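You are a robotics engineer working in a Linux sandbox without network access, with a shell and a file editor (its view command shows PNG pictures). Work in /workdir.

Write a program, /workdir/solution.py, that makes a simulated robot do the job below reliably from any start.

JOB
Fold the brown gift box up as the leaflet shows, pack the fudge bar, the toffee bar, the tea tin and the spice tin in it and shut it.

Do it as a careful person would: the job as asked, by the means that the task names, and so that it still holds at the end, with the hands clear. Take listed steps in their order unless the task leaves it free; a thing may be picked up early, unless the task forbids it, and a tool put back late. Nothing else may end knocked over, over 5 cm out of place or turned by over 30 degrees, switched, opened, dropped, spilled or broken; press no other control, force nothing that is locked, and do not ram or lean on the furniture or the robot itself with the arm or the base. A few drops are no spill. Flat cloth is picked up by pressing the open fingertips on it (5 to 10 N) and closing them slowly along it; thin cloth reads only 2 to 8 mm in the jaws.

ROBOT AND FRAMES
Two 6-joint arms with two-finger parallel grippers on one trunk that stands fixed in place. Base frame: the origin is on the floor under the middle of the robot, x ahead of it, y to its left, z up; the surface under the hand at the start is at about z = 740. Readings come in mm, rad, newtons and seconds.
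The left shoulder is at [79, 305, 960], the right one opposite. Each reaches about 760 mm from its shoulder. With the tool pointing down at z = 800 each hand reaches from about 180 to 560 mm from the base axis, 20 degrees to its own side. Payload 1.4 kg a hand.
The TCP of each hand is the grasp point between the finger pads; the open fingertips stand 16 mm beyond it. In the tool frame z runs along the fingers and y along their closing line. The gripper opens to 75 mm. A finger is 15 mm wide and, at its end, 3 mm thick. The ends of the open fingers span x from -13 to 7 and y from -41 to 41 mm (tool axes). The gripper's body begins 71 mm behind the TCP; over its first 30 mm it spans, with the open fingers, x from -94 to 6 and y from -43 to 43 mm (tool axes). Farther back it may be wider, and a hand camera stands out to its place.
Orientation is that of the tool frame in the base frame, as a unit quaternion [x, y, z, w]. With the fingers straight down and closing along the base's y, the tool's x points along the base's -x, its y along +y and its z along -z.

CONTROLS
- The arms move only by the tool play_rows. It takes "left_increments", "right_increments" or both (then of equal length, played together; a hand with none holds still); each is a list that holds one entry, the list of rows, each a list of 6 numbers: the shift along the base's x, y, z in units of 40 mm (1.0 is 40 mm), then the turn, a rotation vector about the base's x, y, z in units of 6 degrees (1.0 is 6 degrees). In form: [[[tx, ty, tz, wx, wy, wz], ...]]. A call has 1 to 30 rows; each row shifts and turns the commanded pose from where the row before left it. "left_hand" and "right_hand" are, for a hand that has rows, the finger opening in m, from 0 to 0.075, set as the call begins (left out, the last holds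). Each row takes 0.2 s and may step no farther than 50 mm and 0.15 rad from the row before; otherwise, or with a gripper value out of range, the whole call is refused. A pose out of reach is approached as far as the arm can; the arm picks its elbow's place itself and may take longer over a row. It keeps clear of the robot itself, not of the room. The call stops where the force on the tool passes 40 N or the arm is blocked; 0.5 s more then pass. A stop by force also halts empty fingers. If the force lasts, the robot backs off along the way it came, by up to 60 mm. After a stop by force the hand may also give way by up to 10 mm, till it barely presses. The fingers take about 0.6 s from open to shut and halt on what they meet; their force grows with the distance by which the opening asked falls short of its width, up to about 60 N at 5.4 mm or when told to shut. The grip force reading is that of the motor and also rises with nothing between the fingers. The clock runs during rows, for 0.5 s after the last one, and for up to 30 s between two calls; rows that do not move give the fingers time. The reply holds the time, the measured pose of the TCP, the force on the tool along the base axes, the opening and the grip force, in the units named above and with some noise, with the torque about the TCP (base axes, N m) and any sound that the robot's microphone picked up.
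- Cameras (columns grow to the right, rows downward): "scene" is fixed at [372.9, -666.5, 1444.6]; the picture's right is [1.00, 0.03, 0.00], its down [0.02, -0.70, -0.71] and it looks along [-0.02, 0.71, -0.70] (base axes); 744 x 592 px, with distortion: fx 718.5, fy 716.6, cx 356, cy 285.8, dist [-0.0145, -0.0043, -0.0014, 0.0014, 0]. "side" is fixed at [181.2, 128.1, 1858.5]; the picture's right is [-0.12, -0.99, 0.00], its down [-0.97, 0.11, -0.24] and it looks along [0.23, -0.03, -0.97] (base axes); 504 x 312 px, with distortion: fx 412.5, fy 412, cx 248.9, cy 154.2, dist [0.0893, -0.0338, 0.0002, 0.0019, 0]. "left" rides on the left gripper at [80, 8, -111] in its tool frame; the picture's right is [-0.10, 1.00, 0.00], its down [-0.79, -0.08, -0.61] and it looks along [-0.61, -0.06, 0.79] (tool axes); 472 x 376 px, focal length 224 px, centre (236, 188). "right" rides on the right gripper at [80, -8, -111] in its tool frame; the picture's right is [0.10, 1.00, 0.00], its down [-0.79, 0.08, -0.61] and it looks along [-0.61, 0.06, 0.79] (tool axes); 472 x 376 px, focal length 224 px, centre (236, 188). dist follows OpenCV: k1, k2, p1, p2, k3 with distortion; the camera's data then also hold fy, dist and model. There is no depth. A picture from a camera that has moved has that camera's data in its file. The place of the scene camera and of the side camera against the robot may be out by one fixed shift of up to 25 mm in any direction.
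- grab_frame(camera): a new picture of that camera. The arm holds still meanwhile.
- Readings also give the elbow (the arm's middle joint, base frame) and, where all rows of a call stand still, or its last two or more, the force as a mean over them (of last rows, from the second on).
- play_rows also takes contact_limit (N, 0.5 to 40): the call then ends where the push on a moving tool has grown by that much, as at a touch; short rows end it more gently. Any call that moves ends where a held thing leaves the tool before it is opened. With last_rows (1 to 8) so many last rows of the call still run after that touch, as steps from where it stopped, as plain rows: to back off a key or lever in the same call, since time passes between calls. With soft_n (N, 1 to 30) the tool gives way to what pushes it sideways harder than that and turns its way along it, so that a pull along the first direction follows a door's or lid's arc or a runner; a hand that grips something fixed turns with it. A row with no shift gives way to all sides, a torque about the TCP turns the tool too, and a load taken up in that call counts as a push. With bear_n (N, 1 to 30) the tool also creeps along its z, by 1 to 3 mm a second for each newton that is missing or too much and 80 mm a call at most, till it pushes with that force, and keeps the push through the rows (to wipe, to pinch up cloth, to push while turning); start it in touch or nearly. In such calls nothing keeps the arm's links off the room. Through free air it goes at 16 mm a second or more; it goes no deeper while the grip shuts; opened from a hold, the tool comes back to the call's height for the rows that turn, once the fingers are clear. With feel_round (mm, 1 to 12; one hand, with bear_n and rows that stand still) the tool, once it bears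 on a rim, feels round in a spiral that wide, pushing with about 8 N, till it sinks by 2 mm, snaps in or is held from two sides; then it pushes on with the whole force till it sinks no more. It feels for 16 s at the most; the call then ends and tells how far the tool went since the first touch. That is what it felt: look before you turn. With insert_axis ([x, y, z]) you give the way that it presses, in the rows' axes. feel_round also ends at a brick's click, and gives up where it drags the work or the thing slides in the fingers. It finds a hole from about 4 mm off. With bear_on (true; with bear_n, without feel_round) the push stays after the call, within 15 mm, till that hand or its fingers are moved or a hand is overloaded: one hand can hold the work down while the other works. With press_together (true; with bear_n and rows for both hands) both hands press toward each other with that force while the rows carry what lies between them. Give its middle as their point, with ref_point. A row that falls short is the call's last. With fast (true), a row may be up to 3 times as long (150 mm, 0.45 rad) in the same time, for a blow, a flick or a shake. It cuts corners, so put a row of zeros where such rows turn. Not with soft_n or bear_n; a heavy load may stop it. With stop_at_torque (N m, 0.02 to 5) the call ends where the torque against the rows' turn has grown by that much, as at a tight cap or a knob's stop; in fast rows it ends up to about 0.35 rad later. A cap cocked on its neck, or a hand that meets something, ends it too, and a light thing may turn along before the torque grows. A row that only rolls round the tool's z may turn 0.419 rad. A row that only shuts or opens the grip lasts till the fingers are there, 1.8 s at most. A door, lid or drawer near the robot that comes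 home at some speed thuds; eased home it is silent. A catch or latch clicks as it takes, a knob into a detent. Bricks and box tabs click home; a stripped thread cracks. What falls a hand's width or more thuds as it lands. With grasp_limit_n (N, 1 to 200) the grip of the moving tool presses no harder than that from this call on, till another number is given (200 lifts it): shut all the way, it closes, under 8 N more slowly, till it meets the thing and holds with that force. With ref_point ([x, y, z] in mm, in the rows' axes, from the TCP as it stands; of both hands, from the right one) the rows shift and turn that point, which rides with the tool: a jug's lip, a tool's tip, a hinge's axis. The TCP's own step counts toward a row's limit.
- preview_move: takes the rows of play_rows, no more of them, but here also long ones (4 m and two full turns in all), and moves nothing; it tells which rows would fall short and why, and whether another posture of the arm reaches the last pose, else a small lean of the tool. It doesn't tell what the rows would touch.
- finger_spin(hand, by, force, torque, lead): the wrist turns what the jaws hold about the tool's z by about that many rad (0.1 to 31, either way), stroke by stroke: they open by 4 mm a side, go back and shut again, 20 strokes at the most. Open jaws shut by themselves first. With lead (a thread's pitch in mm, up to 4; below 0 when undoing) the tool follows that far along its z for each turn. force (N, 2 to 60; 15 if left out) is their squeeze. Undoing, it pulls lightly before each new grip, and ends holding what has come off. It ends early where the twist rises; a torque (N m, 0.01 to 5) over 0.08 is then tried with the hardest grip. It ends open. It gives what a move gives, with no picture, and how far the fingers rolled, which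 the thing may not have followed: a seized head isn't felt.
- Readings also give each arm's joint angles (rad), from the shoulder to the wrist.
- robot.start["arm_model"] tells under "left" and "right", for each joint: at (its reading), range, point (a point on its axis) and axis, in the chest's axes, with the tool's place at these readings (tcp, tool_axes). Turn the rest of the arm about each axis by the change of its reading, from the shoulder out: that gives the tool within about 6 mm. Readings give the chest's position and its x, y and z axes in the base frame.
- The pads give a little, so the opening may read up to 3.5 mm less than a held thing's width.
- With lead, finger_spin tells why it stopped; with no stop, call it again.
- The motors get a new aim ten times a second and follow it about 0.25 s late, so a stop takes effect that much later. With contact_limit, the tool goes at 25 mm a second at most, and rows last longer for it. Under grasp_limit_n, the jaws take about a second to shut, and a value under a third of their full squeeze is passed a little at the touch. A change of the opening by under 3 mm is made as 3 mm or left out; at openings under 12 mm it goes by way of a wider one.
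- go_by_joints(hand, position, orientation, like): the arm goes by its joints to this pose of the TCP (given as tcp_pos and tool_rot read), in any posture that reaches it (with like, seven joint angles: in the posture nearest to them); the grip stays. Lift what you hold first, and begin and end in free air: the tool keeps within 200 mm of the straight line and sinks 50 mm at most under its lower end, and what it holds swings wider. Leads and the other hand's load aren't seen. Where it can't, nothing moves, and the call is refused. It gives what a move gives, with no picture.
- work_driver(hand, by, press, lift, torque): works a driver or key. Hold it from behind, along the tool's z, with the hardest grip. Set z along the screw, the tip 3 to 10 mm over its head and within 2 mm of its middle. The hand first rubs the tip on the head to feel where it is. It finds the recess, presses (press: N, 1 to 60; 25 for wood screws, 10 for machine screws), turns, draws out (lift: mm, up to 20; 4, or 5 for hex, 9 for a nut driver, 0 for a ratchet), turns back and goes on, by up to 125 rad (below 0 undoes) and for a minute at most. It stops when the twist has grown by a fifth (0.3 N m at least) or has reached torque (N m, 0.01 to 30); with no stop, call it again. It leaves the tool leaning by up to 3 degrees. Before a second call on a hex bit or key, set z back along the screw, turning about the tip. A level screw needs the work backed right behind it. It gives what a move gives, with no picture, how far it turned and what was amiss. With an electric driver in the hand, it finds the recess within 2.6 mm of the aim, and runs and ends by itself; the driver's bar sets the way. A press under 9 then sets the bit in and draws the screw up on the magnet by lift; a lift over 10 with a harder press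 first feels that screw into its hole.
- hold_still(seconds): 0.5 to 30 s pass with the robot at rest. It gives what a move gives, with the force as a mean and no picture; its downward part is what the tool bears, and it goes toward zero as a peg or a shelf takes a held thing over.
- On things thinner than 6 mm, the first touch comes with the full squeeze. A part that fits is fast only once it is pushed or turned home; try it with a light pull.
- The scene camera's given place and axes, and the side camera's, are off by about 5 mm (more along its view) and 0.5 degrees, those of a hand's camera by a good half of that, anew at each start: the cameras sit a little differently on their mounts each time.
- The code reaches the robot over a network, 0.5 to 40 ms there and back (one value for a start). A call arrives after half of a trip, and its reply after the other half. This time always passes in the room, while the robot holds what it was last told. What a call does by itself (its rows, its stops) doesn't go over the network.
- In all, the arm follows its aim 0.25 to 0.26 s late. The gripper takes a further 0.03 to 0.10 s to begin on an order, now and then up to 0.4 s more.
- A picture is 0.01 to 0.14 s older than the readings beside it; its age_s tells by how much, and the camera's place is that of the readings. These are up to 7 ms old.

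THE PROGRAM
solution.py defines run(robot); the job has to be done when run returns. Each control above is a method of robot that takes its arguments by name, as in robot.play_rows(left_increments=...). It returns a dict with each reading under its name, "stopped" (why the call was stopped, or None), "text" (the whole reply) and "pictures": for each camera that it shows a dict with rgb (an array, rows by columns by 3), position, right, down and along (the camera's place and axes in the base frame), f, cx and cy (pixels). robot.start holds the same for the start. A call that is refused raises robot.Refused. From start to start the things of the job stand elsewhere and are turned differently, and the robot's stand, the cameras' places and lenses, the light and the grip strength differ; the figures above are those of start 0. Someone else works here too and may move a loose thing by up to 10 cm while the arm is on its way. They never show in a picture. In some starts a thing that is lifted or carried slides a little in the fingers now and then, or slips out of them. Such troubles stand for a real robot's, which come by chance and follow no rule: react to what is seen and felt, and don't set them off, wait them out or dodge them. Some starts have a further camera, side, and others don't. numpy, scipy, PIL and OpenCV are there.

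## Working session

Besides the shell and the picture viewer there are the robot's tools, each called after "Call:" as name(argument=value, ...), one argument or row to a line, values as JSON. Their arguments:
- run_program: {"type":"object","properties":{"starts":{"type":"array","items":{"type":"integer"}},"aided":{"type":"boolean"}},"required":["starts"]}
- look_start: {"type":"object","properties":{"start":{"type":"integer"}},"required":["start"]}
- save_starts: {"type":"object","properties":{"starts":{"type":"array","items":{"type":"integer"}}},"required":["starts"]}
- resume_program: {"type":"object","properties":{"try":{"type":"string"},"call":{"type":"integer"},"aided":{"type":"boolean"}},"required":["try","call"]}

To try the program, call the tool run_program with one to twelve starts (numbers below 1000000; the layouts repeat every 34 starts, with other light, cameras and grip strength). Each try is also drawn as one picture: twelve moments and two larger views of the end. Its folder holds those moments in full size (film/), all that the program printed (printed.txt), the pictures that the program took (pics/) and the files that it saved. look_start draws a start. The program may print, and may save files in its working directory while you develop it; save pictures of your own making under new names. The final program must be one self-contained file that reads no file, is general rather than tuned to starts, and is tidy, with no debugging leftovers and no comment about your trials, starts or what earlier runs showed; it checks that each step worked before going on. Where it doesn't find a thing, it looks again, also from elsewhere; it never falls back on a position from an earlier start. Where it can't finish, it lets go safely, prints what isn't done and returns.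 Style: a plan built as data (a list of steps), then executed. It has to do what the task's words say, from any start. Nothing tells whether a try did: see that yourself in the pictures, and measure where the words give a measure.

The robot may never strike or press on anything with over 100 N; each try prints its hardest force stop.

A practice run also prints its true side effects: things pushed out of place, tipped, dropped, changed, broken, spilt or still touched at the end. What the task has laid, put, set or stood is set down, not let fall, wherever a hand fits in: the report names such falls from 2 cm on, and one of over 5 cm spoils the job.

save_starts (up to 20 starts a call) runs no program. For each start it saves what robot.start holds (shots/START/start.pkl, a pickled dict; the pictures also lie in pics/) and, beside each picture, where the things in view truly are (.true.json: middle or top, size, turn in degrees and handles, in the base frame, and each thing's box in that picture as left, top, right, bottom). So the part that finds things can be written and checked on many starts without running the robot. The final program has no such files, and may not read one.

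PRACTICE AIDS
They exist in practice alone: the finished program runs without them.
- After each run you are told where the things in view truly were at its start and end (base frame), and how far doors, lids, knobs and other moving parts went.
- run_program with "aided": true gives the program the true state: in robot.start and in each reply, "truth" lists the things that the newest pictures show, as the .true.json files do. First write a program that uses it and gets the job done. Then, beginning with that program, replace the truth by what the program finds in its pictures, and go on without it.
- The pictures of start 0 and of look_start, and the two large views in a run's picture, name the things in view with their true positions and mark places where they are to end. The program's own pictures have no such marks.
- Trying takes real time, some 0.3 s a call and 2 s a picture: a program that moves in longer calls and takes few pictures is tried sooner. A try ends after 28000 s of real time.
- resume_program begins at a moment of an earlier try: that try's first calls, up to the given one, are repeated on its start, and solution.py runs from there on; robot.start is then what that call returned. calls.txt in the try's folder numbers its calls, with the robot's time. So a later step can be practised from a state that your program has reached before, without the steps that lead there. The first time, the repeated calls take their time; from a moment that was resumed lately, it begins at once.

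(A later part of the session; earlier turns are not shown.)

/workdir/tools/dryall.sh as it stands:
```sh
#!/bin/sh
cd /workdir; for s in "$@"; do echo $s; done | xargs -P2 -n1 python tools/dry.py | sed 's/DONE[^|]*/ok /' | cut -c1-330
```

```bash
cd /workdir && cat solution.py && wc -l src/*.py && cat tools/build.sh && cat tools/dev.py
```

```text
import sys; sys.path.insert(0,'/workdir/tools')
import dev
def run(robot):dev.go(robot,resume=('054_start114',16),until=17)
  337 src/a_base.py
  254 src/b_see.py
  197 src/c_look.py
  485 src/d_fold.py
  155 src/e_pack.py
   84 src/f_job.py
 1512 total
cat /workdir/src/*.py > /workdir/core.py
"""development harness round core.py: trace.txt (all calls), sum.txt (steps, looks), log.pkl (looks), ck_N.pkl (before step N)"""
import sys,os,pickle,traceback;sys.path[:0]=['/workdir/tools','/workdir']
import numpy as np,core
from core import *
DRY=sys.argv[0].endswith('dry.py')
if DRY:core.require=lambda c,m,r=core.require:r(c or 'pressed home' in m,m)
ab=lambda n:{'floor':'-','front wall':'FW','back wall':'BW','wall top':'wt','inner wall':'iw','lid':'lid','flap':'flap'}.get(n) or ''.join(w[0] for w in n.split())
fi=lambda v:','.join('%d'%round(x) for x in v)
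def caller():
    f=sys._getframe();o=[]
    while f:
        if f.f_code.co_filename.endswith(('core.py','solution.py')) and f.f_code.co_name not in('move','run','execute','travel'):o.append(f.f_code.co_name[:8]+(':%d'%f.f_lineno if not o else ''))
        f=f.f_back
    return '<'.join(o[:1+(o[0][:4] in('appr','park','insp'))]) if o else ''
class Spy:
    def __init__(s,robot):
        s.r=robot;s.start=dict(robot.start);s.Refused=robot.Refused;s.truth={};s.log=[];s.errs=[];s.n=0;s.note(robot.start);s.last=robot.start;s.job=None;s.prev={}
        s.tr=open('trace.txt','w',buffering=1);s.su=open('sum.txt','w',buffering=1)
        s0=pickle.load(open('/workdir/shots/0/start.pkl','rb'));s.start.setdefault('arm_model',s0['arm_model']);s.start['pictures']=s.start.get('pictures') or s0['pictures']
    def say(s,*a):print(*a,file=s.tr);print(*a,file=s.su)
    def note(s,r):
        for t in r.get('truth',[]): s.truth[t['name'].replace('brown gift box ','')]=t
    def angles(s):
        m=s.job.mirror
        return {**FLAT,**{n.replace('lid ','').replace('right','far' if m>0 else 'near').replace('left','near' if m>0 else 'far'):t['now'] for n,t in s.truth.items() if 'now' in t}}
    def box(s):
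        b=s.truth['brown gift box'];return s.job.G@on_table(*b['centre'][:2],b['yaw'])@np.diag([s.job.mirror,1,1,1])
    def state(s):
        if 'brown gift box' not in s.truth:return ''
        b=s.truth['brown gift box'];B=s.box();D={'B':(*map(int,B[:2,3]),int(heading(B[:,0])),b['tilt'])}
        D.update({ab(n):round(a) for n,a in s.angles().items()})
        D.update({n[:3]:(*map(int,place(s.job.G,s.truth[n]['centre'])),s.truth[n]['tilt']) for n in SWEETS if n in s.truth})
        ch={k:v for k,v in D.items() if np.abs(np.subtract(v,s.prev.get(k,0))).max()>2.5};s.prev.update(ch)
        return ' '.join(f'{k}:{v}'.replace(' ','') for k,v in ch.items())
    def play_rows(s,**k):
        r=s.r.play_rows(**k);s.n+=1;s.note(r);s.last=r;h='left' if 'left_increments' in k else 'right'
        a=[x for x in s.job.hands.arms if x.name==h][0];a.take(r);e=place(a.pose,TIP)-place(a.goal.pose,TIP)
        s.errs.append((h,a.aim,a.joints,a.sense,a.bias,a.goal.wrench,caller()))
        extra=[l[:150] for l in r['text'].split('\n') if not l.startswith(('left_','right_','chest','time_s','stops so')) and 'joints allow' not in l and l.strip()!='heard: click, click']
        line=f"{s.n} {caller()} {h[0]} e{fi(e)} F{fi(r[h+'_contact_force'])} w{r[h+'_width']:.0f}",s.state(),*extra
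        s.say(*line) if extra else print(*line,file=s.tr)
        return r
    def grab_frame(s,camera):
        r=s.r.grab_frame(camera=camera);s.n+=1;s.note(r);s.data=r['pictures'][camera];return r
    def go_by_joints(s,**k):s.n+=1;s.last=s.r.go_by_joints(**k);return s.last
    def hold_still(s,**k):s.n+=1;s.last=s.r.hold_still(**k);s.note(s.last);return s.last
class Dev(Job):
    crutch=False
    def __init__(s,robot):
        spy=Spy(robot);spy.job=s;s.G=np.eye(4);super().__init__(spy)
    def picture(s,arm=None):
        p=super().picture(arm);R=s.robot
        R.log.append(dict(n=R.n,who=caller(),data=R.data,pose=p.pose,play=p.play,arm=arm and arm.name,joints=arm and arm.joints,read=arm and arm.read,box=s.box,angles=dict(s.angles),truth=dict(R.truth),G=s.G));return p
    def look(s,arm,guesses=(),edges=(),pinned=False):
        R=s.robot
        if DRY:
            s.angles.update({k:-35 for k in edges if s.angles[k]==0})
            for g in guesses:
                s.angles.update(min(g,key=lambda b:sum(abs(s.angles[k]-v-(35 if 'ear' in k and s.angles[k]==0 else 0)+(15 if g[0][k]==4 else 0)) for k,v in b.items())))
            return
        old=s.box
        try:super().look(arm,guesses,edges,pinned)
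        finally:
            names=list(dict.fromkeys(k for g in guesses for k in g[0]))+list(edges);e=R.log[-1];e.update(guesses=guesses,edges=edges)
            if 'brown gift box' in R.truth:
                A=R.angles();d,w=gap(R.box(),s.box);e.update(tbox=R.box(),tangles=A);bad=norm(d)>7 or abs(w[2])>.04 or any(abs(s.angles[k]-A[k])>7 for k in names)
                line=f'   look {R.n} {caller()} err {fi([*d[:2],np.degrees(w[2])])}',*[f'{ab(k)} {s.angles[k]:.0f}/{A[k]:.0f}' for k in names]
                R.say(*line,'VISION') if bad else print(*line,file=R.tr)
                if s.crutch and bad:
                    s.angles.update({k:A[k] for k in names})
                    if norm(d)>6 or abs(w[2])>.05:s.box=R.box()
            else:print(f'   look {R.n} {caller()} moved {fi(gap(old,s.box)[0][:2])}',*[f'{ab(k)} {s.angles[k]:.0f}' for k in names],file=R.tr)
    def seat_tabs(s):
        if DRY:s.hands.heard='click'
        super().seat_tabs()
    def choose_grip(s,name,site):
        g=super().choose_grip(name,site);print('   grip',name,fi(site[:2,3]),*((g.arm.name,*g[1:]) if g else '-'),file=s.robot.tr);return g
    def spot_sweets(s,picture,names,*a):
        if DRY:return list(names) if s.angles['flap']==90 else []
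        left=super().spot_sweets(picture,names,*a);R=s.robot;R.log[-1]['sweets']=list(names)
        print('   spot',R.n,*[n[:3]+(' -' if n in left else ' '+fi((s.sweets[n][:3,3]-(place(s.G,R.truth[n]['centre']) if n in R.truth else 0))[:2])) for n in names],file=R.tr);return left
def go(robot,resume=None,until=99,crutch=False):
    j=Dev(robot);R=j.robot;first=0;core.print=lambda *a:R.say('!!',R.n,*a)
    if resume:
        first=resume[1];d,j.hands.arms,R.n,R.truth=pickle.load(open('/workdir/runs/%s/ck_%d.pkl'%resume,'rb'));j.__dict__.update(d)
        if DRY:
            for a in j.hands.arms:robot.set(a.name,a.command,a.aim)
    j.crutch=crutch
    try:
        for i,step in list(enumerate(PLAN))[first:until]:
            if DRY and i==0:
                j.mirror=np.sign(cos(R.truth['brown gift box']['yaw']));j.box=R.box();j.scene=np.eye(4);j.sweets={n:on_table(*R.truth[n]['centre'][:2],R.truth[n]['yaw']+90) for n in SWEETS};continue
            if not DRY and i>first:
                j.hands.take(R.hold_still(seconds=.5))
                pickle.dump(({k:v for k,v in j.__dict__.items() if k not in('robot','hands')},j.hands.arms,R.n,R.truth),open(f'ck_{i}.pkl','wb'))
            n=R.n;A0=R.angles();ok=j.execute(step)
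            if i==0 and ok and R.truth:j.G=j.box@inverse(R.box());R.say('gauge',fi([*(j.box[:2,3]-R.truth['brown gift box']['centre'][:2]),heading(j.G[:,0])]),'mirror',j.mirror,*[fi(np.degrees(a.offsets)) for a in j.hands.arms])
            A=R.angles();R.say(f"== {i} {step.title.replace('the ','')} {n}-{R.n} t{R.last['time_s']:.0f}",*[f'{ab(k)}:{A[k]:.0f}' for k in A if abs(A[k]-A0[k])>3])
            if not ok:break
        else:
            if until>=len(PLAN):j.let_go();R.say('DONE',*[f'{ab(k)}:{a:.0f}' for k,a in R.angles().items() if abs(a-90)>3 and k!='floor'])
    except Exception:R.say(traceback.format_exc()[-700:])
    finally:
        if not DRY:pickle.dump(dict(log=R.log,errs=R.errs),open('log.pkl','wb'))
```

```bash
cd /workdir && cat src/e_pack.py src/f_job.py
```

```text
# ---------------------------------------------------------------- packing

Grip = namedtuple('Grip', 'arm spin lean')
SLOTS = {(False, 'front'): (-36, -28), (True, 'front'): (36, -34), (False, 'lid'): (36, 32), (True, 'lid'): (-36, 38)}
FREE_SPOT = np.array([430, 400])


def fits_box(name, spin, lean):
    """Whether a sweet that is gripped this way can be set down between the walls."""
    return 0 <= lean <= 20 and (SWEETS[name].round or spin % 180 == 0)


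def brushes(pose, points):
    """Whether the open hand in a pose would touch one of some points."""
    x, y, z = place(inverse(pose), points).T
    height = TIP[2] - z
    fingers = (height > -3) & (x < 12) & (x > -14 - height) & (abs(y) < 48 + height / 8)
    return (fingers & (x > -100) | (np.hypot(x - 80, z + 111) < 35) & (abs(y) < 40)).any()


class Packing:
    """Moves the sweets."""

    def obstacles(self, but):
        """Points on the raised edges of the box and on the sweets."""
        rim = self.rim()
        tops = [place(site, corners_of(SWEETS[name])[1::2]) for name, site in self.sweets.items() if name != but]
        return np.vstack([rim[rim[:, 2] > TABLE + 8], *[(top[:, None] * 2 + top).reshape(-1, 3) / 3 for top in tops]])

    def choose_grip(self, name, site):
        """The handiest grip on a sweet at a site that is within reach and clear of the other things, if there is one."""
        points, options = self.obstacles(name), []
        for arm, spin, lean in product(self.hands.arms, range(0, 360, 15 if SWEETS[name].round else 90), range(-30, 51, 10)):
            toward = arm.base - site[:3, 3]
            twisted = abs((heading(site[:, 1]) + spin - heading(toward) + 180) % 360 - 180)
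            if twisted < 125 and norm(toward) < 530 + 5 * abs(lean):
                awkward = 200 * (not fits_box(name, spin, lean)) + 30 * (not fits_box(name, spin, 0))
                options.append((norm(toward) / 8 + abs(lean - 10) + twisted / 8 + awkward, Grip(arm, spin, lean)))
        for _, grip in sorted(options, key=lambda option: option[0]):
            path = [self.over(site, grip, height) for height in (35, 10)]
            if not brushes(path[1].pose, points) and grip.arm.margin(path) > 4:
                return grip
        return None

    def rake(self, name):
        """Slides a sweet some way toward the free side of the table, with shut fingertips that press on it lightly."""
        spot = self.sweets[name][:3, 3]
        arm = self.hands.arms[int(spot[1] < 0)]
        stages = ((0, 45, 0, 0), (0, 25, 0, 0), (0, 22, 0, 4.5), (10, 22, 3, 4.5), (75, 22, 3, 4.5), (75, 25, 0, 0), (75, 50, 0, 0))
        for tilt, sense in product(range(0, 76, 5), (1, -1)):
            site = on_table(*spot[:2], heading(sense * (spot - arm.base)))
            toward = unit((*FREE_SPOT * (1, arm.side), TABLE) - spot) @ site[:3, :3]
            path = [way(site, toward * (far + 5) + UP * height, sense * tilt, force=toward * pull - UP * press)
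                    for far, height, pull, press in stages]
            if arm.margin(path, 0) > 3:
                self.park(self.other(arm))
                self.travel(arm, arm.nearest(path[0]), 0)
                self.hands.move(arm, path, step=8)
                self.park(arm)
                return self.find_sweets([name])
        raise Trouble(f'the {name} cannot be reached')

    def over(self, site, grip, height, along=0):
        return way(site @ frame(turn(UP, grip.spin)), (0, along, height), lean=grip.lean)

    def holds(self, site):
        return (abs(place(inverse(self.box), site[:3, 3])[:2]) < (68, 62)).all()

    def is_packed(self, name):
        return self.holds(self.sweets[name])

    def hover(self, name):
        """Brings a hand over a sweet and sees it there; gives the grip, or None if the sweet is in the folded box."""
        for _ in range(5):
            site = self.sweets[name]
            if self.is_packed(name) and self.angles['front wall'] > 70:
                return None
            grip = self.choose_grip(name, site)
            if not grip:
                self.rake(name)
                continue
            self.park(self.other(grip.arm))
            self.travel(grip.arm, grip.arm.nearest(self.over(site, grip, 65, 55 * sin(grip.lean))), 75)
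            if self.spot_sweets(self.picture(grip.arm), [name]):
                self.park(grip.arm)
                self.find_sweets([name])
                continue
            shift, spin = gap(site, self.sweets[name])
            swing = 0 if SWEETS[name].round else (np.degrees(spin[2]) + 90) % 180 - 90
            site = self.sweets[name] = frame(origin=shift) @ site @ frame(turn(UP, swing))
            if norm(shift) < 15 and abs(swing) < 15 and grip.arm.margin([self.over(site, grip, 35), self.over(site, grip, 10)]) > 1:
                return grip
        raise Trouble(f'the {name} does not stay put')

    def carry(self, name, grip, target, height):
        """Takes the sweet under the hand, sets it down at a target and looks at it there."""
        arm, move, source = grip.arm, self.hands.move, self.sweets[name]
        move(arm, self.over(source, grip, 35))
        move(arm, self.over(source, grip, 10), step=12)
        move(arm, grip=0, grasp_limit_n=15, rest=5)
        require(abs(arm.width - SWEETS[name].size[grip.spin % 180 == 90]) < 7, f'the {name} is not between the fingers')
        _, along, low = arm.tip(source @ frame(turn(UP, grip.spin)))
        self.put_back = arm, self.over(source, grip, low, along), height
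        self.hands.travel(arm, arm.nearest(self.over(target, grip, min(height, 75), along)), height)
        move(arm, self.over(target, grip, low - 1, along), step=12)
        self.put_back, self.sweets[name] = None, on_table(*target[:2, 3], heading(target[:, 0]))
        move(arm, grip=arm.width + 11, rest=1)
        move(arm, [self.over(target, grip, 35, along), arm.nearest(self.over(target, grip, 65, along))])
        move(arm, grip=75)
        require(not self.spot_sweets(self.picture(arm), [name]), f'the {name} is not where it was put')

    def is_in_the_way(self, spot, room):
        """Whether a spot lies where the box will be slid along or worked on."""
        outline = place(inverse(self.box), self.rim())[::3]
        swept = np.vstack([place(between(self.box, self.stand(380), share), outline) for share in np.linspace(0, 1, 8)])
        return norm(swept[:, :2] - spot).min() < 50 + room or spot[0] < 585 + room and -370 - room < spot[1] * self.mirror < 320 + room

    def set_aside(self, name, grip):
        """Moves the sweet under the hand to a free spot from which it can be packed."""
        others = [site[:2, 3] for other, site in self.sweets.items() if other != name]

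        def cost(spot):
            crowd = max(0, 125 - min(norm(spot - other) for other in others))
            return crowd * 10 + 500 * self.is_in_the_way(spot, 15) + norm(spot - FREE_SPOT * (1, grip.arm.side))

        spots = np.array(list(product(range(370, 531, 20), range(340, 561, 20)))) * (1, grip.arm.side)
        for spot, swing in product(sorted(spots, key=cost)[:20], (90, 0, 180)):
            target = on_table(*spot, heading(spot - grip.arm.base[:2]) + swing - grip.spin)
            if grip.arm.margin([self.over(target, grip, 10), self.over(target, grip, 45)]) > 4:
                return self.carry(name, grip, target, max(45, self.obstacles(name)[:, 2].max() - TABLE + 22))
        raise Trouble(f'there is no room for the {name}')

    def clear_way(self):
        self.park(*self.hands.arms)
        self.spot_sweets(self.picture(), SWEETS)
        for name in sorted(SWEETS, key=lambda name: not SWEETS[name].round):
            grip = self.is_in_the_way(self.sweets[name][:2, 3], 0) and self.hover(name)
            if grip:
                self.set_aside(name, grip)

    def pack(self, name):
        grip = self.hover(name)
        if grip and not fits_box(name, *grip[1:]):
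            self.set_aside(name, grip)
            grip = self.hover(name)
        if grip:
            own = 'lid' if grip.arm is self.arm('lid') else 'front'
            taken = [place(inverse(self.box), site[:3, 3]) for other, site in self.sweets.items() if self.is_packed(other)]
            slots = [SLOTS[SWEETS[name].round, end] for end in sorted(ENDS, key=lambda end: end != own)]
            slot = max(slots, key=lambda slot: min([50] + [norm(spot[:2] - slot) for spot in taken]))
            target = on_table(*place(self.box, (*slot, 0))[:2], heading(self.box[:, 1] * ENDS[own]) - 90 - grip.spin)
            self.carry(name, grip, frame(origin=UP * CARD) @ target, 80 if own == 'front' else self.rim()[:, 2].max() - TABLE + 45)
        require(self.is_packed(name), f'the {name} is not in the box')


# ---------------------------------------------------------------- the job

class Job(Looking, Folding, Packing):
    def __init__(self, robot):
        self.robot, self.hands = robot, Hands(robot)
        self.box, self.mirror, self.angles, self.sweets = None, 1, dict(FLAT), {}
        self.scene, self.put_back, self.doubts, self.dice = None, None, [], np.random.default_rng(0)

    def arm(self, hand):
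        return self.hands.arms[int(ENDS[hand] * self.mirror < 0)]

    def other(self, arm):
        return self.hands.arms[arm.side > 0]

    def let_go(self):
        """Sets down what is held, eases off and draws both hands away."""
        if self.put_back and self.put_back[0].width > 15:
            with suppress(Trouble):
                self.hands.travel(*self.put_back)
        self.put_back = None
        for arm in self.arm('front'), self.arm('lid'):
            with suppress(Trouble):
                here = arm.pose
                self.hands.move(arm, Way(here), grip=75 if arm.width > 0.8 else None, rest=2)
                self.hands.move(arm, arm.nearest(Way(here @ frame(origin=(0, 0, -60)))), step=12)
        for arm in self.arm('front'), self.arm('lid'):
            with suppress(Trouble):
                self.park(arm)

    def take_stock(self):
        """Finds everything anew after a mishap."""
        if self.scene is not None:
            self.spot_sweets(self.picture(), [name for name in self.sweets if not self.is_packed(name)])
            with suppress(Trouble):
                self.inspect('front', -60, self.doubts)

    def execute(self, step):
        self.doubts = []
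        for attempt in range(ATTEMPTS):
            try:
                if attempt:
                    self.take_stock()
                step.action(self, *step.details)
                return True
            except (Trouble, self.robot.Refused, ValueError, IndexError, cv2.error) as trouble:
                print(f'{step.title}: {trouble}')
                self.let_go()
        return False


Step = namedtuple('Step', 'title action details', defaults=[()])
ATTEMPTS = 4
PLAN = [
    Step('find the box', Job.calibrate),
    Step('find the sweets', Job.find_sweets),
    Step('make room', Job.clear_way),
    Step('fold the near side up', Job.fold_panel, ('near side', SIDE_HOLDS, 120, 375, 380)),
    Step('fold the far side up', Job.fold_panel, ('far side', [('front', -20), ('front', -50)], 140, 370, 390)),
    Step('square the sides', Job.square_up, (('far side', 'near side'), 'front', Pin(55, 25, 20), -75, Job.press_over, -30, 160, 9, 30)),
    Step('fold the front ears in', Job.square_up, (('far front ear', 'near front ear'), 'front', Pin(55, 25, 20), -75, Job.sweep_ear)),
    Step('fold the back ears in', Job.square_up, (('far back ear', 'near back ear'), 'lid', Pin(-10, 30, 15), 75, Job.sweep_ear)),
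    Step('straighten the far side', Job.straighten, ('far side',)),
    Step('start the front wall', Job.start_front),
    Step('lock the front wall', Job.lock_front),
    Step('fold the near wing', Job.fold_panel, ('near wing', [('lid', 218)], 120, 385, 385)),
    Step('fold the far wing', Job.fold_panel, ('far wing', [('lid', 218)], 120, 385, 388)),
    Step('fold the flap', Job.fold_panel, ('flap', [('lid', 0)], 135, 385, 388)),
    Step('square the wings', Job.square_up, (('far wing', 'near wing'), 'lid', Pin(145, 30, 0), 240, Job.press_over, 222, 172, 6, 20)),
    Step('fold the back wall up', Job.raise_back),
    *[Step(f'pack the {name}', Job.pack, (name,)) for name in ('toffee bar', 'spice tin', 'fudge bar', 'tea tin')],
    Step('shut the lid', Job.shut_lid),
]


def run(robot):
    job = Job(robot)
    for number, step in enumerate(PLAN):
        if not job.execute(step):
            print('Not done:', ', '.join(step.title for step in PLAN[number:]))
            return
    job.let_go()
    print('The box is folded, packed and shut.')
```

```bash
cd /workdir && sh tools/build.sh && export OMP_NUM_THREADS=1 && sh tools/dryall.sh 5 7 2>&1 | tail -20; tail -12 runs/054_start114/sum.txt; sed -n 520,526p runs/054_start114/calls.txt
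```

```text
7 | 41
5 | 41
== 9 start front wall 302-317 t451 FW:26 ns:88
== 10 lock front wall 318-343 t505 FW:89 wt:90 iw:90
== 11 fold near wing 344-383 t553 nw:60
== 12 fold far wing 384-421 t599 fw:60
== 13 fold flap 422-458 t646 flap:69
== 14 square wings 459-507 t718 nw:93 fw:94
== 15 fold back wall up 508-522 t742 BW:31
!! 529 pack the toffee bar: the toffee bar is not between the fingers
!! 540 pack the toffee bar: the toffee bar cannot be reached
!! 550 pack the toffee bar: the toffee bar cannot be reached
!! 560 pack the toffee bar: the toffee bar cannot be reached
== 16 pack toffee bar 523-566 t811
520 741.9 s play_rows
521 742.0 s grab_frame
522 742.0 s grab_frame
523 744.4 s hold_still
524 747.6 s play_rows
525 751.6 s play_rows
526 751.6 s grab_frame
```

```bash
cd /workdir && cat src/a_base.py
```

```text
"""Folds the gift box, packs the four sweets into it and shuts it. Lengths are in mm, angles in degrees."""
from collections import namedtuple
from contextlib import suppress
from itertools import product

import cv2
import numpy as np
from scipy.ndimage import gaussian_filter1d, map_coordinates, maximum_filter1d
from scipy.optimize import least_squares
from scipy.spatial.transform import Rotation

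TABLE = 740.0
CARD = 2.7
UP = np.array([0.0, 0.0, 1.0])


class Trouble(Exception):
    """A step did not go as planned."""


def require(condition, complaint):
    if not condition:
        raise Trouble(complaint)


# ---------------------------------------------------------------- geometry

def sin(angle):
    return np.sin(np.radians(angle))


def cos(angle):
    return np.cos(np.radians(angle))


def norm(vector):
    return np.linalg.norm(vector, axis=-1)


def unit(vector):
    vector = np.asarray(vector, float)
    return vector / (norm(vector)[..., None] + 1e-12)


def heading(vector):
    return np.degrees(np.arctan2(vector[1], vector[0]))


def turn(axis, angle):
    return Rotation.from_rotvec(unit(axis) * np.radians(angle)).as_matrix()


def frame(rotation=np.eye(3), origin=(0, 0, 0)):
    matrix = np.eye(4)
    matrix[:3, :3], matrix[:3, 3] = rotation, origin
    return matrix


def on_table(x, y, yaw):
    return frame(turn(UP, yaw), (x, y, TABLE))


def twist(values):
    return frame(Rotation.from_rotvec(np.radians(values[3:])).as_matrix(), values[:3])


def nudged(pose, values):
    """A pose slid along the table and turned on the spot."""
    return frame(turn(UP, values[2]) @ pose[:3, :3], pose[:3, 3] + (*values[:2], 0))


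def inverse(matrix):
    return frame(matrix[:3, :3].T, -matrix[:3, :3].T @ matrix[:3, 3])


def place(matrix, points):
    return np.asarray(points, float) @ matrix[:3, :3].T + matrix[:3, 3]


def place_each(matrices, points):
    return np.einsum('nij,nj->ni', matrices[:, :3, :3], points) + matrices[:, :3, 3]


def gap(first, second):
    """The shift and the rotation vector (rad) that lead from one pose to another."""
    return second[:3, 3] - first[:3, 3], Rotation.from_matrix(second[:3, :3] @ first[:3, :3].T).as_rotvec()


def between(first, second, share):
    shift, spin = gap(first, second)
    return frame(Rotation.from_rotvec(spin * share).as_matrix() @ first[:3, :3], first[:3, 3] + shift * share)


# ---------------------------------------------------------------- arms

TIP = np.array([-1.0, 0.0, 16.0])
JOINTS = [0, 1, 3, 4, 5, 6]
STIFFNESS = np.array([80.0, 85.0, 85.0, 15.0, 11.0, 11.0]) * 1000      # N mm / rad
FRICTION_LAG = np.radians([0.35, 0.75, 0.55, 0.5, 0.5, 0.4])
BACKLASH = np.radians([0.11, 0, 0, 0, 0, 0])
SAG = np.radians([0.06, 0.06, 0.09, 0.6, 0.4, 0.4]) / 1000                  # rad / N mm
STRAIGHTEST_ELBOW = np.radians(20)
BASE_LEAN = (-0.15, -0.65)
ERROR_SPREAD = np.r_[0.6, 0.8, 0.8, 2.5, 1.5, 2.5, [0.4] * 2, [2.0] * 3, [2.5] * 3, [0.25] * 3]
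LINK_WEIGHTS = 9.81 * np.array([1.2, 1.0, 0.45, 0.4, 0.7])

Way = namedtuple('Way', 'pose wrench', defaults=[np.zeros(6)])


def way(site, point, tilt=0, lean=0, shift=0, force=(0, 0, 0), force_shift=0):
    """A pose of the fingertips, and the force they are to give, in a site's axes.

    The jaws close along the site's x and the camera stands toward its y. A tilt points the fingers toward x,
    a lean brings the wrist toward y. The middle of the jaws lies by shift beside the point, the force by force_shift.
    """
    axes = site[:3, :3]
    z = axes @ (cos(lean) * sin(tilt), -sin(lean), -cos(lean) * cos(tilt))
    x = axes @ (sin(lean) * sin(tilt), cos(lean), -sin(lean) * cos(tilt))
    across = axes @ (cos(tilt), 0, sin(tilt))
    rotation = np.stack([x, np.cross(z, x), z], 1)
    push = axes @ np.asarray(force, float)
    lever = rotation @ TIP + across * (force_shift - shift)
    return Way(frame(rotation, place(site, point) + across * shift - rotation @ TIP), np.r_[push, np.cross(lever, push)])


def camera_pose(data):
    return frame(Rotation.from_matrix(np.stack([data['right'], data['down'], data['along']], 1)).as_matrix(), data['position'])


class Arm:
    """One soft arm: its kinematics, the error of its readings, and the commands that give a pose and a force."""

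    def __init__(self, name, start):
        model, chest = start['arm_model'][name], np.array(start['chest position'])
        self.name, self.side = name, 1 if name == 'left' else -1
        self.zero = np.array(model['at'])[JOINTS]
        self.limits = np.array(model['range'])[JOINTS].T
        self.limits[0, 2] = STRAIGHTEST_ELBOW
        self.points = np.array(model['point'])[JOINTS] + chest
        self.axes = unit(np.array(model['axis'])[JOINTS])
        self.tool = frame(Rotation.from_matrix(np.array(model['tool_axes']).T).as_matrix(), model['tcp'] + chest)
        self.base = np.array([*self.points[0, :2], TABLE])
        self.ahead = self.solve(way(on_table(410, 280 * self.side, 90), (0, 0, 60)).pose)
        self.bias, self.sense, self.sent = np.zeros(6), np.zeros(6), None
        self.assume(np.zeros(len(ERROR_SPREAD)))
        self.take(start)
        self.restart()
        self.camera = inverse(self.read) @ camera_pose(start['pictures'][name])

    def assume(self, errors):
        """Sets the joints' offsets, the lean of the base, the miss of the tool when it is straight ahead, and the camera's seat."""
        offsets, lean, miss, mount = np.split(errors * ERROR_SPREAD, (6, 8, 11))
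        self.offsets, self.mount, self.stand = np.radians(offsets), twist(mount), twist([0, 0, 0, *lean + BASE_LEAN, 0])
        self.stand[:3, 3] = gap(self.true_pose(self.ahead), self.chain(self.ahead)[0])[0] + miss

    def chain(self, joints):
        matrix, axes, points = np.eye(4), [], []
        turns = Rotation.from_rotvec(self.axes * (joints - self.zero)[:, None]).as_matrix()
        for axis, point, rotation in zip(self.axes, self.points, turns):
            axes.append(matrix[:3, :3] @ axis)
            points.append(place(matrix, point))
            matrix = matrix @ frame(rotation, point - rotation @ point)
        return matrix @ self.tool, np.array(axes), np.array(points)

    def jacobian(self, joints):
        pose, axes, points = self.chain(joints)
        return pose, np.vstack([np.cross(axes, pose[:3, 3] - points).T, axes.T])

    def solve(self, pose, joints=None):
        """The joint angles that give a pose, regardless of their limits, or None."""
        if joints is None:
            joints = np.array([-self.side * np.radians(heading(pose[:3, 3] - self.base)), 0.6, 1.4, 0.8, 1.57, 0.0])
        weights = np.array([1, 1, 1, 200, 200, 200.0])
        for _ in range(30):
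            reached, jacobian = self.jacobian(joints)
            error = np.concatenate(gap(reached, pose)) * weights
            if norm(error) < 0.02:
                break
            jacobian = jacobian * weights[:, None]
            step = np.linalg.solve(jacobian.T @ jacobian + 20 * np.eye(6), jacobian.T @ error)
            joints = joints + step * min(1, 0.4 / abs(step).max())
        return (joints + np.pi) % (2 * np.pi) - np.pi if norm(error) < 0.5 else None

    def flex(self, joints):
        """How far the links stand off their motors."""
        pose, axes, points = self.chain(joints)
        centres = np.array([*(points[1:4] + points[2:5]) / 2, points[5], place(pose, (-35, 0, -85))])
        levers = [LINK_WEIGHTS[max(j - 1, 0):] @ (centres[max(j - 1, 0):] - points[j]) for j in range(6)]
        return self.offsets - SAG * np.cross(axes, levers)[:, 2]

    def true_pose(self, joints, torques=0):
        return self.stand @ self.chain(joints + self.flex(joints) - SAG * torques)[0]

    def take(self, reply):
        self.read = frame(Rotation.from_quat(reply[self.name + '_tool_rot']).as_matrix(), reply[self.name + '_tcp_pos'])
        joints = np.array(reply[self.name + '_joint angles'])[JOINTS]
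        exact = self.solve(self.read, joints)
        self.joints = (joints if exact is None else exact) - BACKLASH * self.sense
        self.width = reply[self.name + '_width']
        self.torques = np.zeros(6) if self.sent is None else STIFFNESS * (self.sent - self.joints)
        self.pose = self.true_pose(self.joints, self.torques)

    def restart(self):
        """Plans on from where the arm stands."""
        self.pose = self.true_pose(self.joints)
        self.goal, self.command, self.aim, self.sense = Way(self.pose), self.read, self.joints, np.zeros(6)

    def trim(self):
        """In free air: learns by how much the joints tend to fall short of their aim."""
        self.bias = self.bias + 0.2 * np.clip(self.aim - self.joints, -0.015, 0.015)

    def tip(self, site):
        return place(inverse(site) @ self.pose, TIP)

    def posture(self, goal, near=None):
        """The motor angles at a goal and how far beyond them they have to be sent; None if it is out of reach."""
        links = self.solve(inverse(self.stand) @ goal.pose, near)
        if links is None:
            return None
        torques = self.jacobian(links)[1].T @ goal.wrench
        return links - self.flex(links) + SAG * torques, torques / STIFFNESS

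    def room(self, joints, opening=75):
        """The least margin of a posture: degrees to a joint limit, or half the mm to the robot's chest."""
        body = [(x, y, z) for x in (-94, 6) for y in (-43, 43) for z in (-62, -95)]
        body += [(x, sign * (opening / 2 + y), z) for x, y, z in ((0, 3, 16), (6, 26, -44), (-90, 26, -48)) for sign in (-1, 1)]
        balls = np.array([(*p, 0) for p in body] + [(-44, 0, -130, 32), (-44, 0, -190, 35), (80, 8 * self.side, -111, 25)])
        x, _, z = place(self.chain(joints)[0], balls[:, :3]).T
        chest = np.hypot(np.maximum(x - 150, 0), np.maximum(abs(z - 822) - 30, 0)) - balls[:, 3] - 15
        return min(np.degrees(np.minimum(joints - self.limits[0], self.limits[1] - joints)).min(), chest.min() / 2)

    def margin(self, goals, opening=75):
        """The least margin along some goals; below zero if one is out of reach."""
        least, near = np.inf, None
        for goal in goals:
            posture = self.posture(goal, near)
            if posture is None:
                return -100
            near = posture[0]
            least = min(least, self.room(near, opening), self.room(near + posture[1], opening))
        return least

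    def around(self, pose):
        """A pose and more and more distant stand-ins for it, toward and away from the arm's base."""
        inward = unit((self.base - pose[:3, 3]) * (1, 1, 0))
        return [Way(frame(origin=inward * back) @ pose) for back in sorted(range(200, -100, -10), key=abs)]

    def nearest(self, goal):
        """The goal nearest to one in free air that is within reach."""
        return next((each for each in self.around(goal.pose) if self.margin([each]) > 2.5), goal)

    def aloft(self, pose, height, near):
        """A posture over a pose, with the fingertips at least at a height over the table. The wrist may pitch."""
        for goal in self.around(frame(origin=UP * max(0, TABLE + height - place(pose, TIP)[2])) @ pose):
            posture = self.posture(goal, near)
            if posture:
                joints = np.clip(posture[0], self.limits[0] + 0.06, self.limits[1] - 0.06)
                if (abs(joints - posture[0]) < (0.05, 0.05, 0.02, 0.6, 0.05, 0.2)).all() and self.room(joints) > 1:
                    return joints
        raise Trouble(f'the {self.name} hand cannot reach')

    def advance(self, goal):
        """The row that takes the arm on to a goal close by."""
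        posture = self.posture(goal, self.aim)
        require(posture and (abs(posture[0] - np.clip(posture[0], *self.limits)) < 0.03).all(), f'the {self.name} hand cannot reach')
        joints, load = posture
        self.sense = np.clip(self.sense + (joints - self.aim) / np.radians(0.15), -1, 1)
        sent = np.clip(joints + load + self.sense * FRICTION_LAG + self.bias, self.limits[0] + 0.02, self.limits[1] - 0.02)
        command = self.chain(sent)[0]
        shift, spin = gap(self.command, command)
        self.goal, self.command, self.aim, self.sent = goal, command, joints, joints + load
        return np.r_[shift / 40, np.degrees(spin) / 6]


class Hands:
    """Plays paths on the robot."""

    def __init__(self, robot):
        self.robot, self.reply, self.heard = robot, robot.start, ''
        self.arms = [Arm(name, robot.start) for name in ('left', 'right')]

    def take(self, reply):
        self.reply = reply
        self.heard += reply['text'].partition('heard:')[2].partition('\n')[0]
        for arm in self.arms:
            arm.take(reply)

    def move(self, arm, goals=(), grip=None, step=20, swing=5, rest=0, **options):
        """Goes through the goals in straight lines, by at most step mm and swing degrees a row."""
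        before, rows = (arm.goal, arm.command, arm.aim, arm.sense), []
        try:
            for goal in [goals] if isinstance(goals, Way) else goals:
                last = arm.goal
                shift, spin = gap(last.pose, goal.pose)
                change = goal.wrench - last.wrench
                count = int(np.ceil(max(norm(shift) / step, np.degrees(norm(spin)) / swing, norm(change[:3]) / 9, 0.1) - 0.02))
                for share in np.arange(1, count + 1) / count:
                    row = arm.advance(Way(between(last.pose, goal.pose, share), last.wrench + change * share))
                    parts = int(max(norm(row[:3]) / 1.22, norm(row[3:]) / 1.4)) + 1
                    rows += [(row / parts).tolist()] * parts
        except Trouble:
            arm.goal, arm.command, arm.aim, arm.sense = before
            raise
        rows += [[0.0] * 6] * max(rest, not rows)
        if grip is not None:
            options = {arm.name + '_hand': min(grip, 75) / 1000, 'grasp_limit_n': 200, **options}
        for first in range(0, len(rows), 30):
            self.take(self.robot.play_rows(**{arm.name + '_increments': [rows[first:first + 30]]}, **options))
            if self.reply['stopped'] or 'out of reach' in self.reply['text']:
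                for each in self.arms:
                    self.recover(each)
                raise Trouble(f'the {arm.name} hand was held up')

    def recover(self, arm):
        """Makes the robot's commanded pose known again after a move that fell short."""
        here = arm.read
        try:
            self.take(self.robot.go_by_joints(hand=arm.name, position=here[:3, 3].tolist(),
                                              orientation=Rotation.from_matrix(here[:3, :3]).as_quat().tolist()))
        except self.robot.Refused:
            pass
        arm.restart()
        arm.command = here

    def travel(self, arm, goal, height=100, grip=None):
        """Rises to a height over the table, swings over by the joints and comes down to a goal in free air."""
        ends = arm.aloft(arm.goal.pose, height, arm.aim), arm.aloft(goal.pose, height, None)
        if arm.goal.wrench.any():
            self.move(arm, Way(arm.goal.pose))
        count = int(abs(ends[1] - ends[0]).max() / 0.35) + 2
        path = [Way(arm.true_pose(joints)) if arm.room(joints) > 1 else arm.nearest(Way(arm.true_pose(joints)))
                for joints in np.linspace(*ends, count)]
        if grip is not None and abs(grip - arm.width) > 4 and arm.goal.pose[2, 3] < TABLE + 80:
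            self.move(arm, path.pop(0), step=38, swing=7.5)
        self.move(arm, [*path, goal], grip=grip, step=38, swing=7.5)
        if arm.width < 1 or arm.width > 72:
            arm.trim()
```

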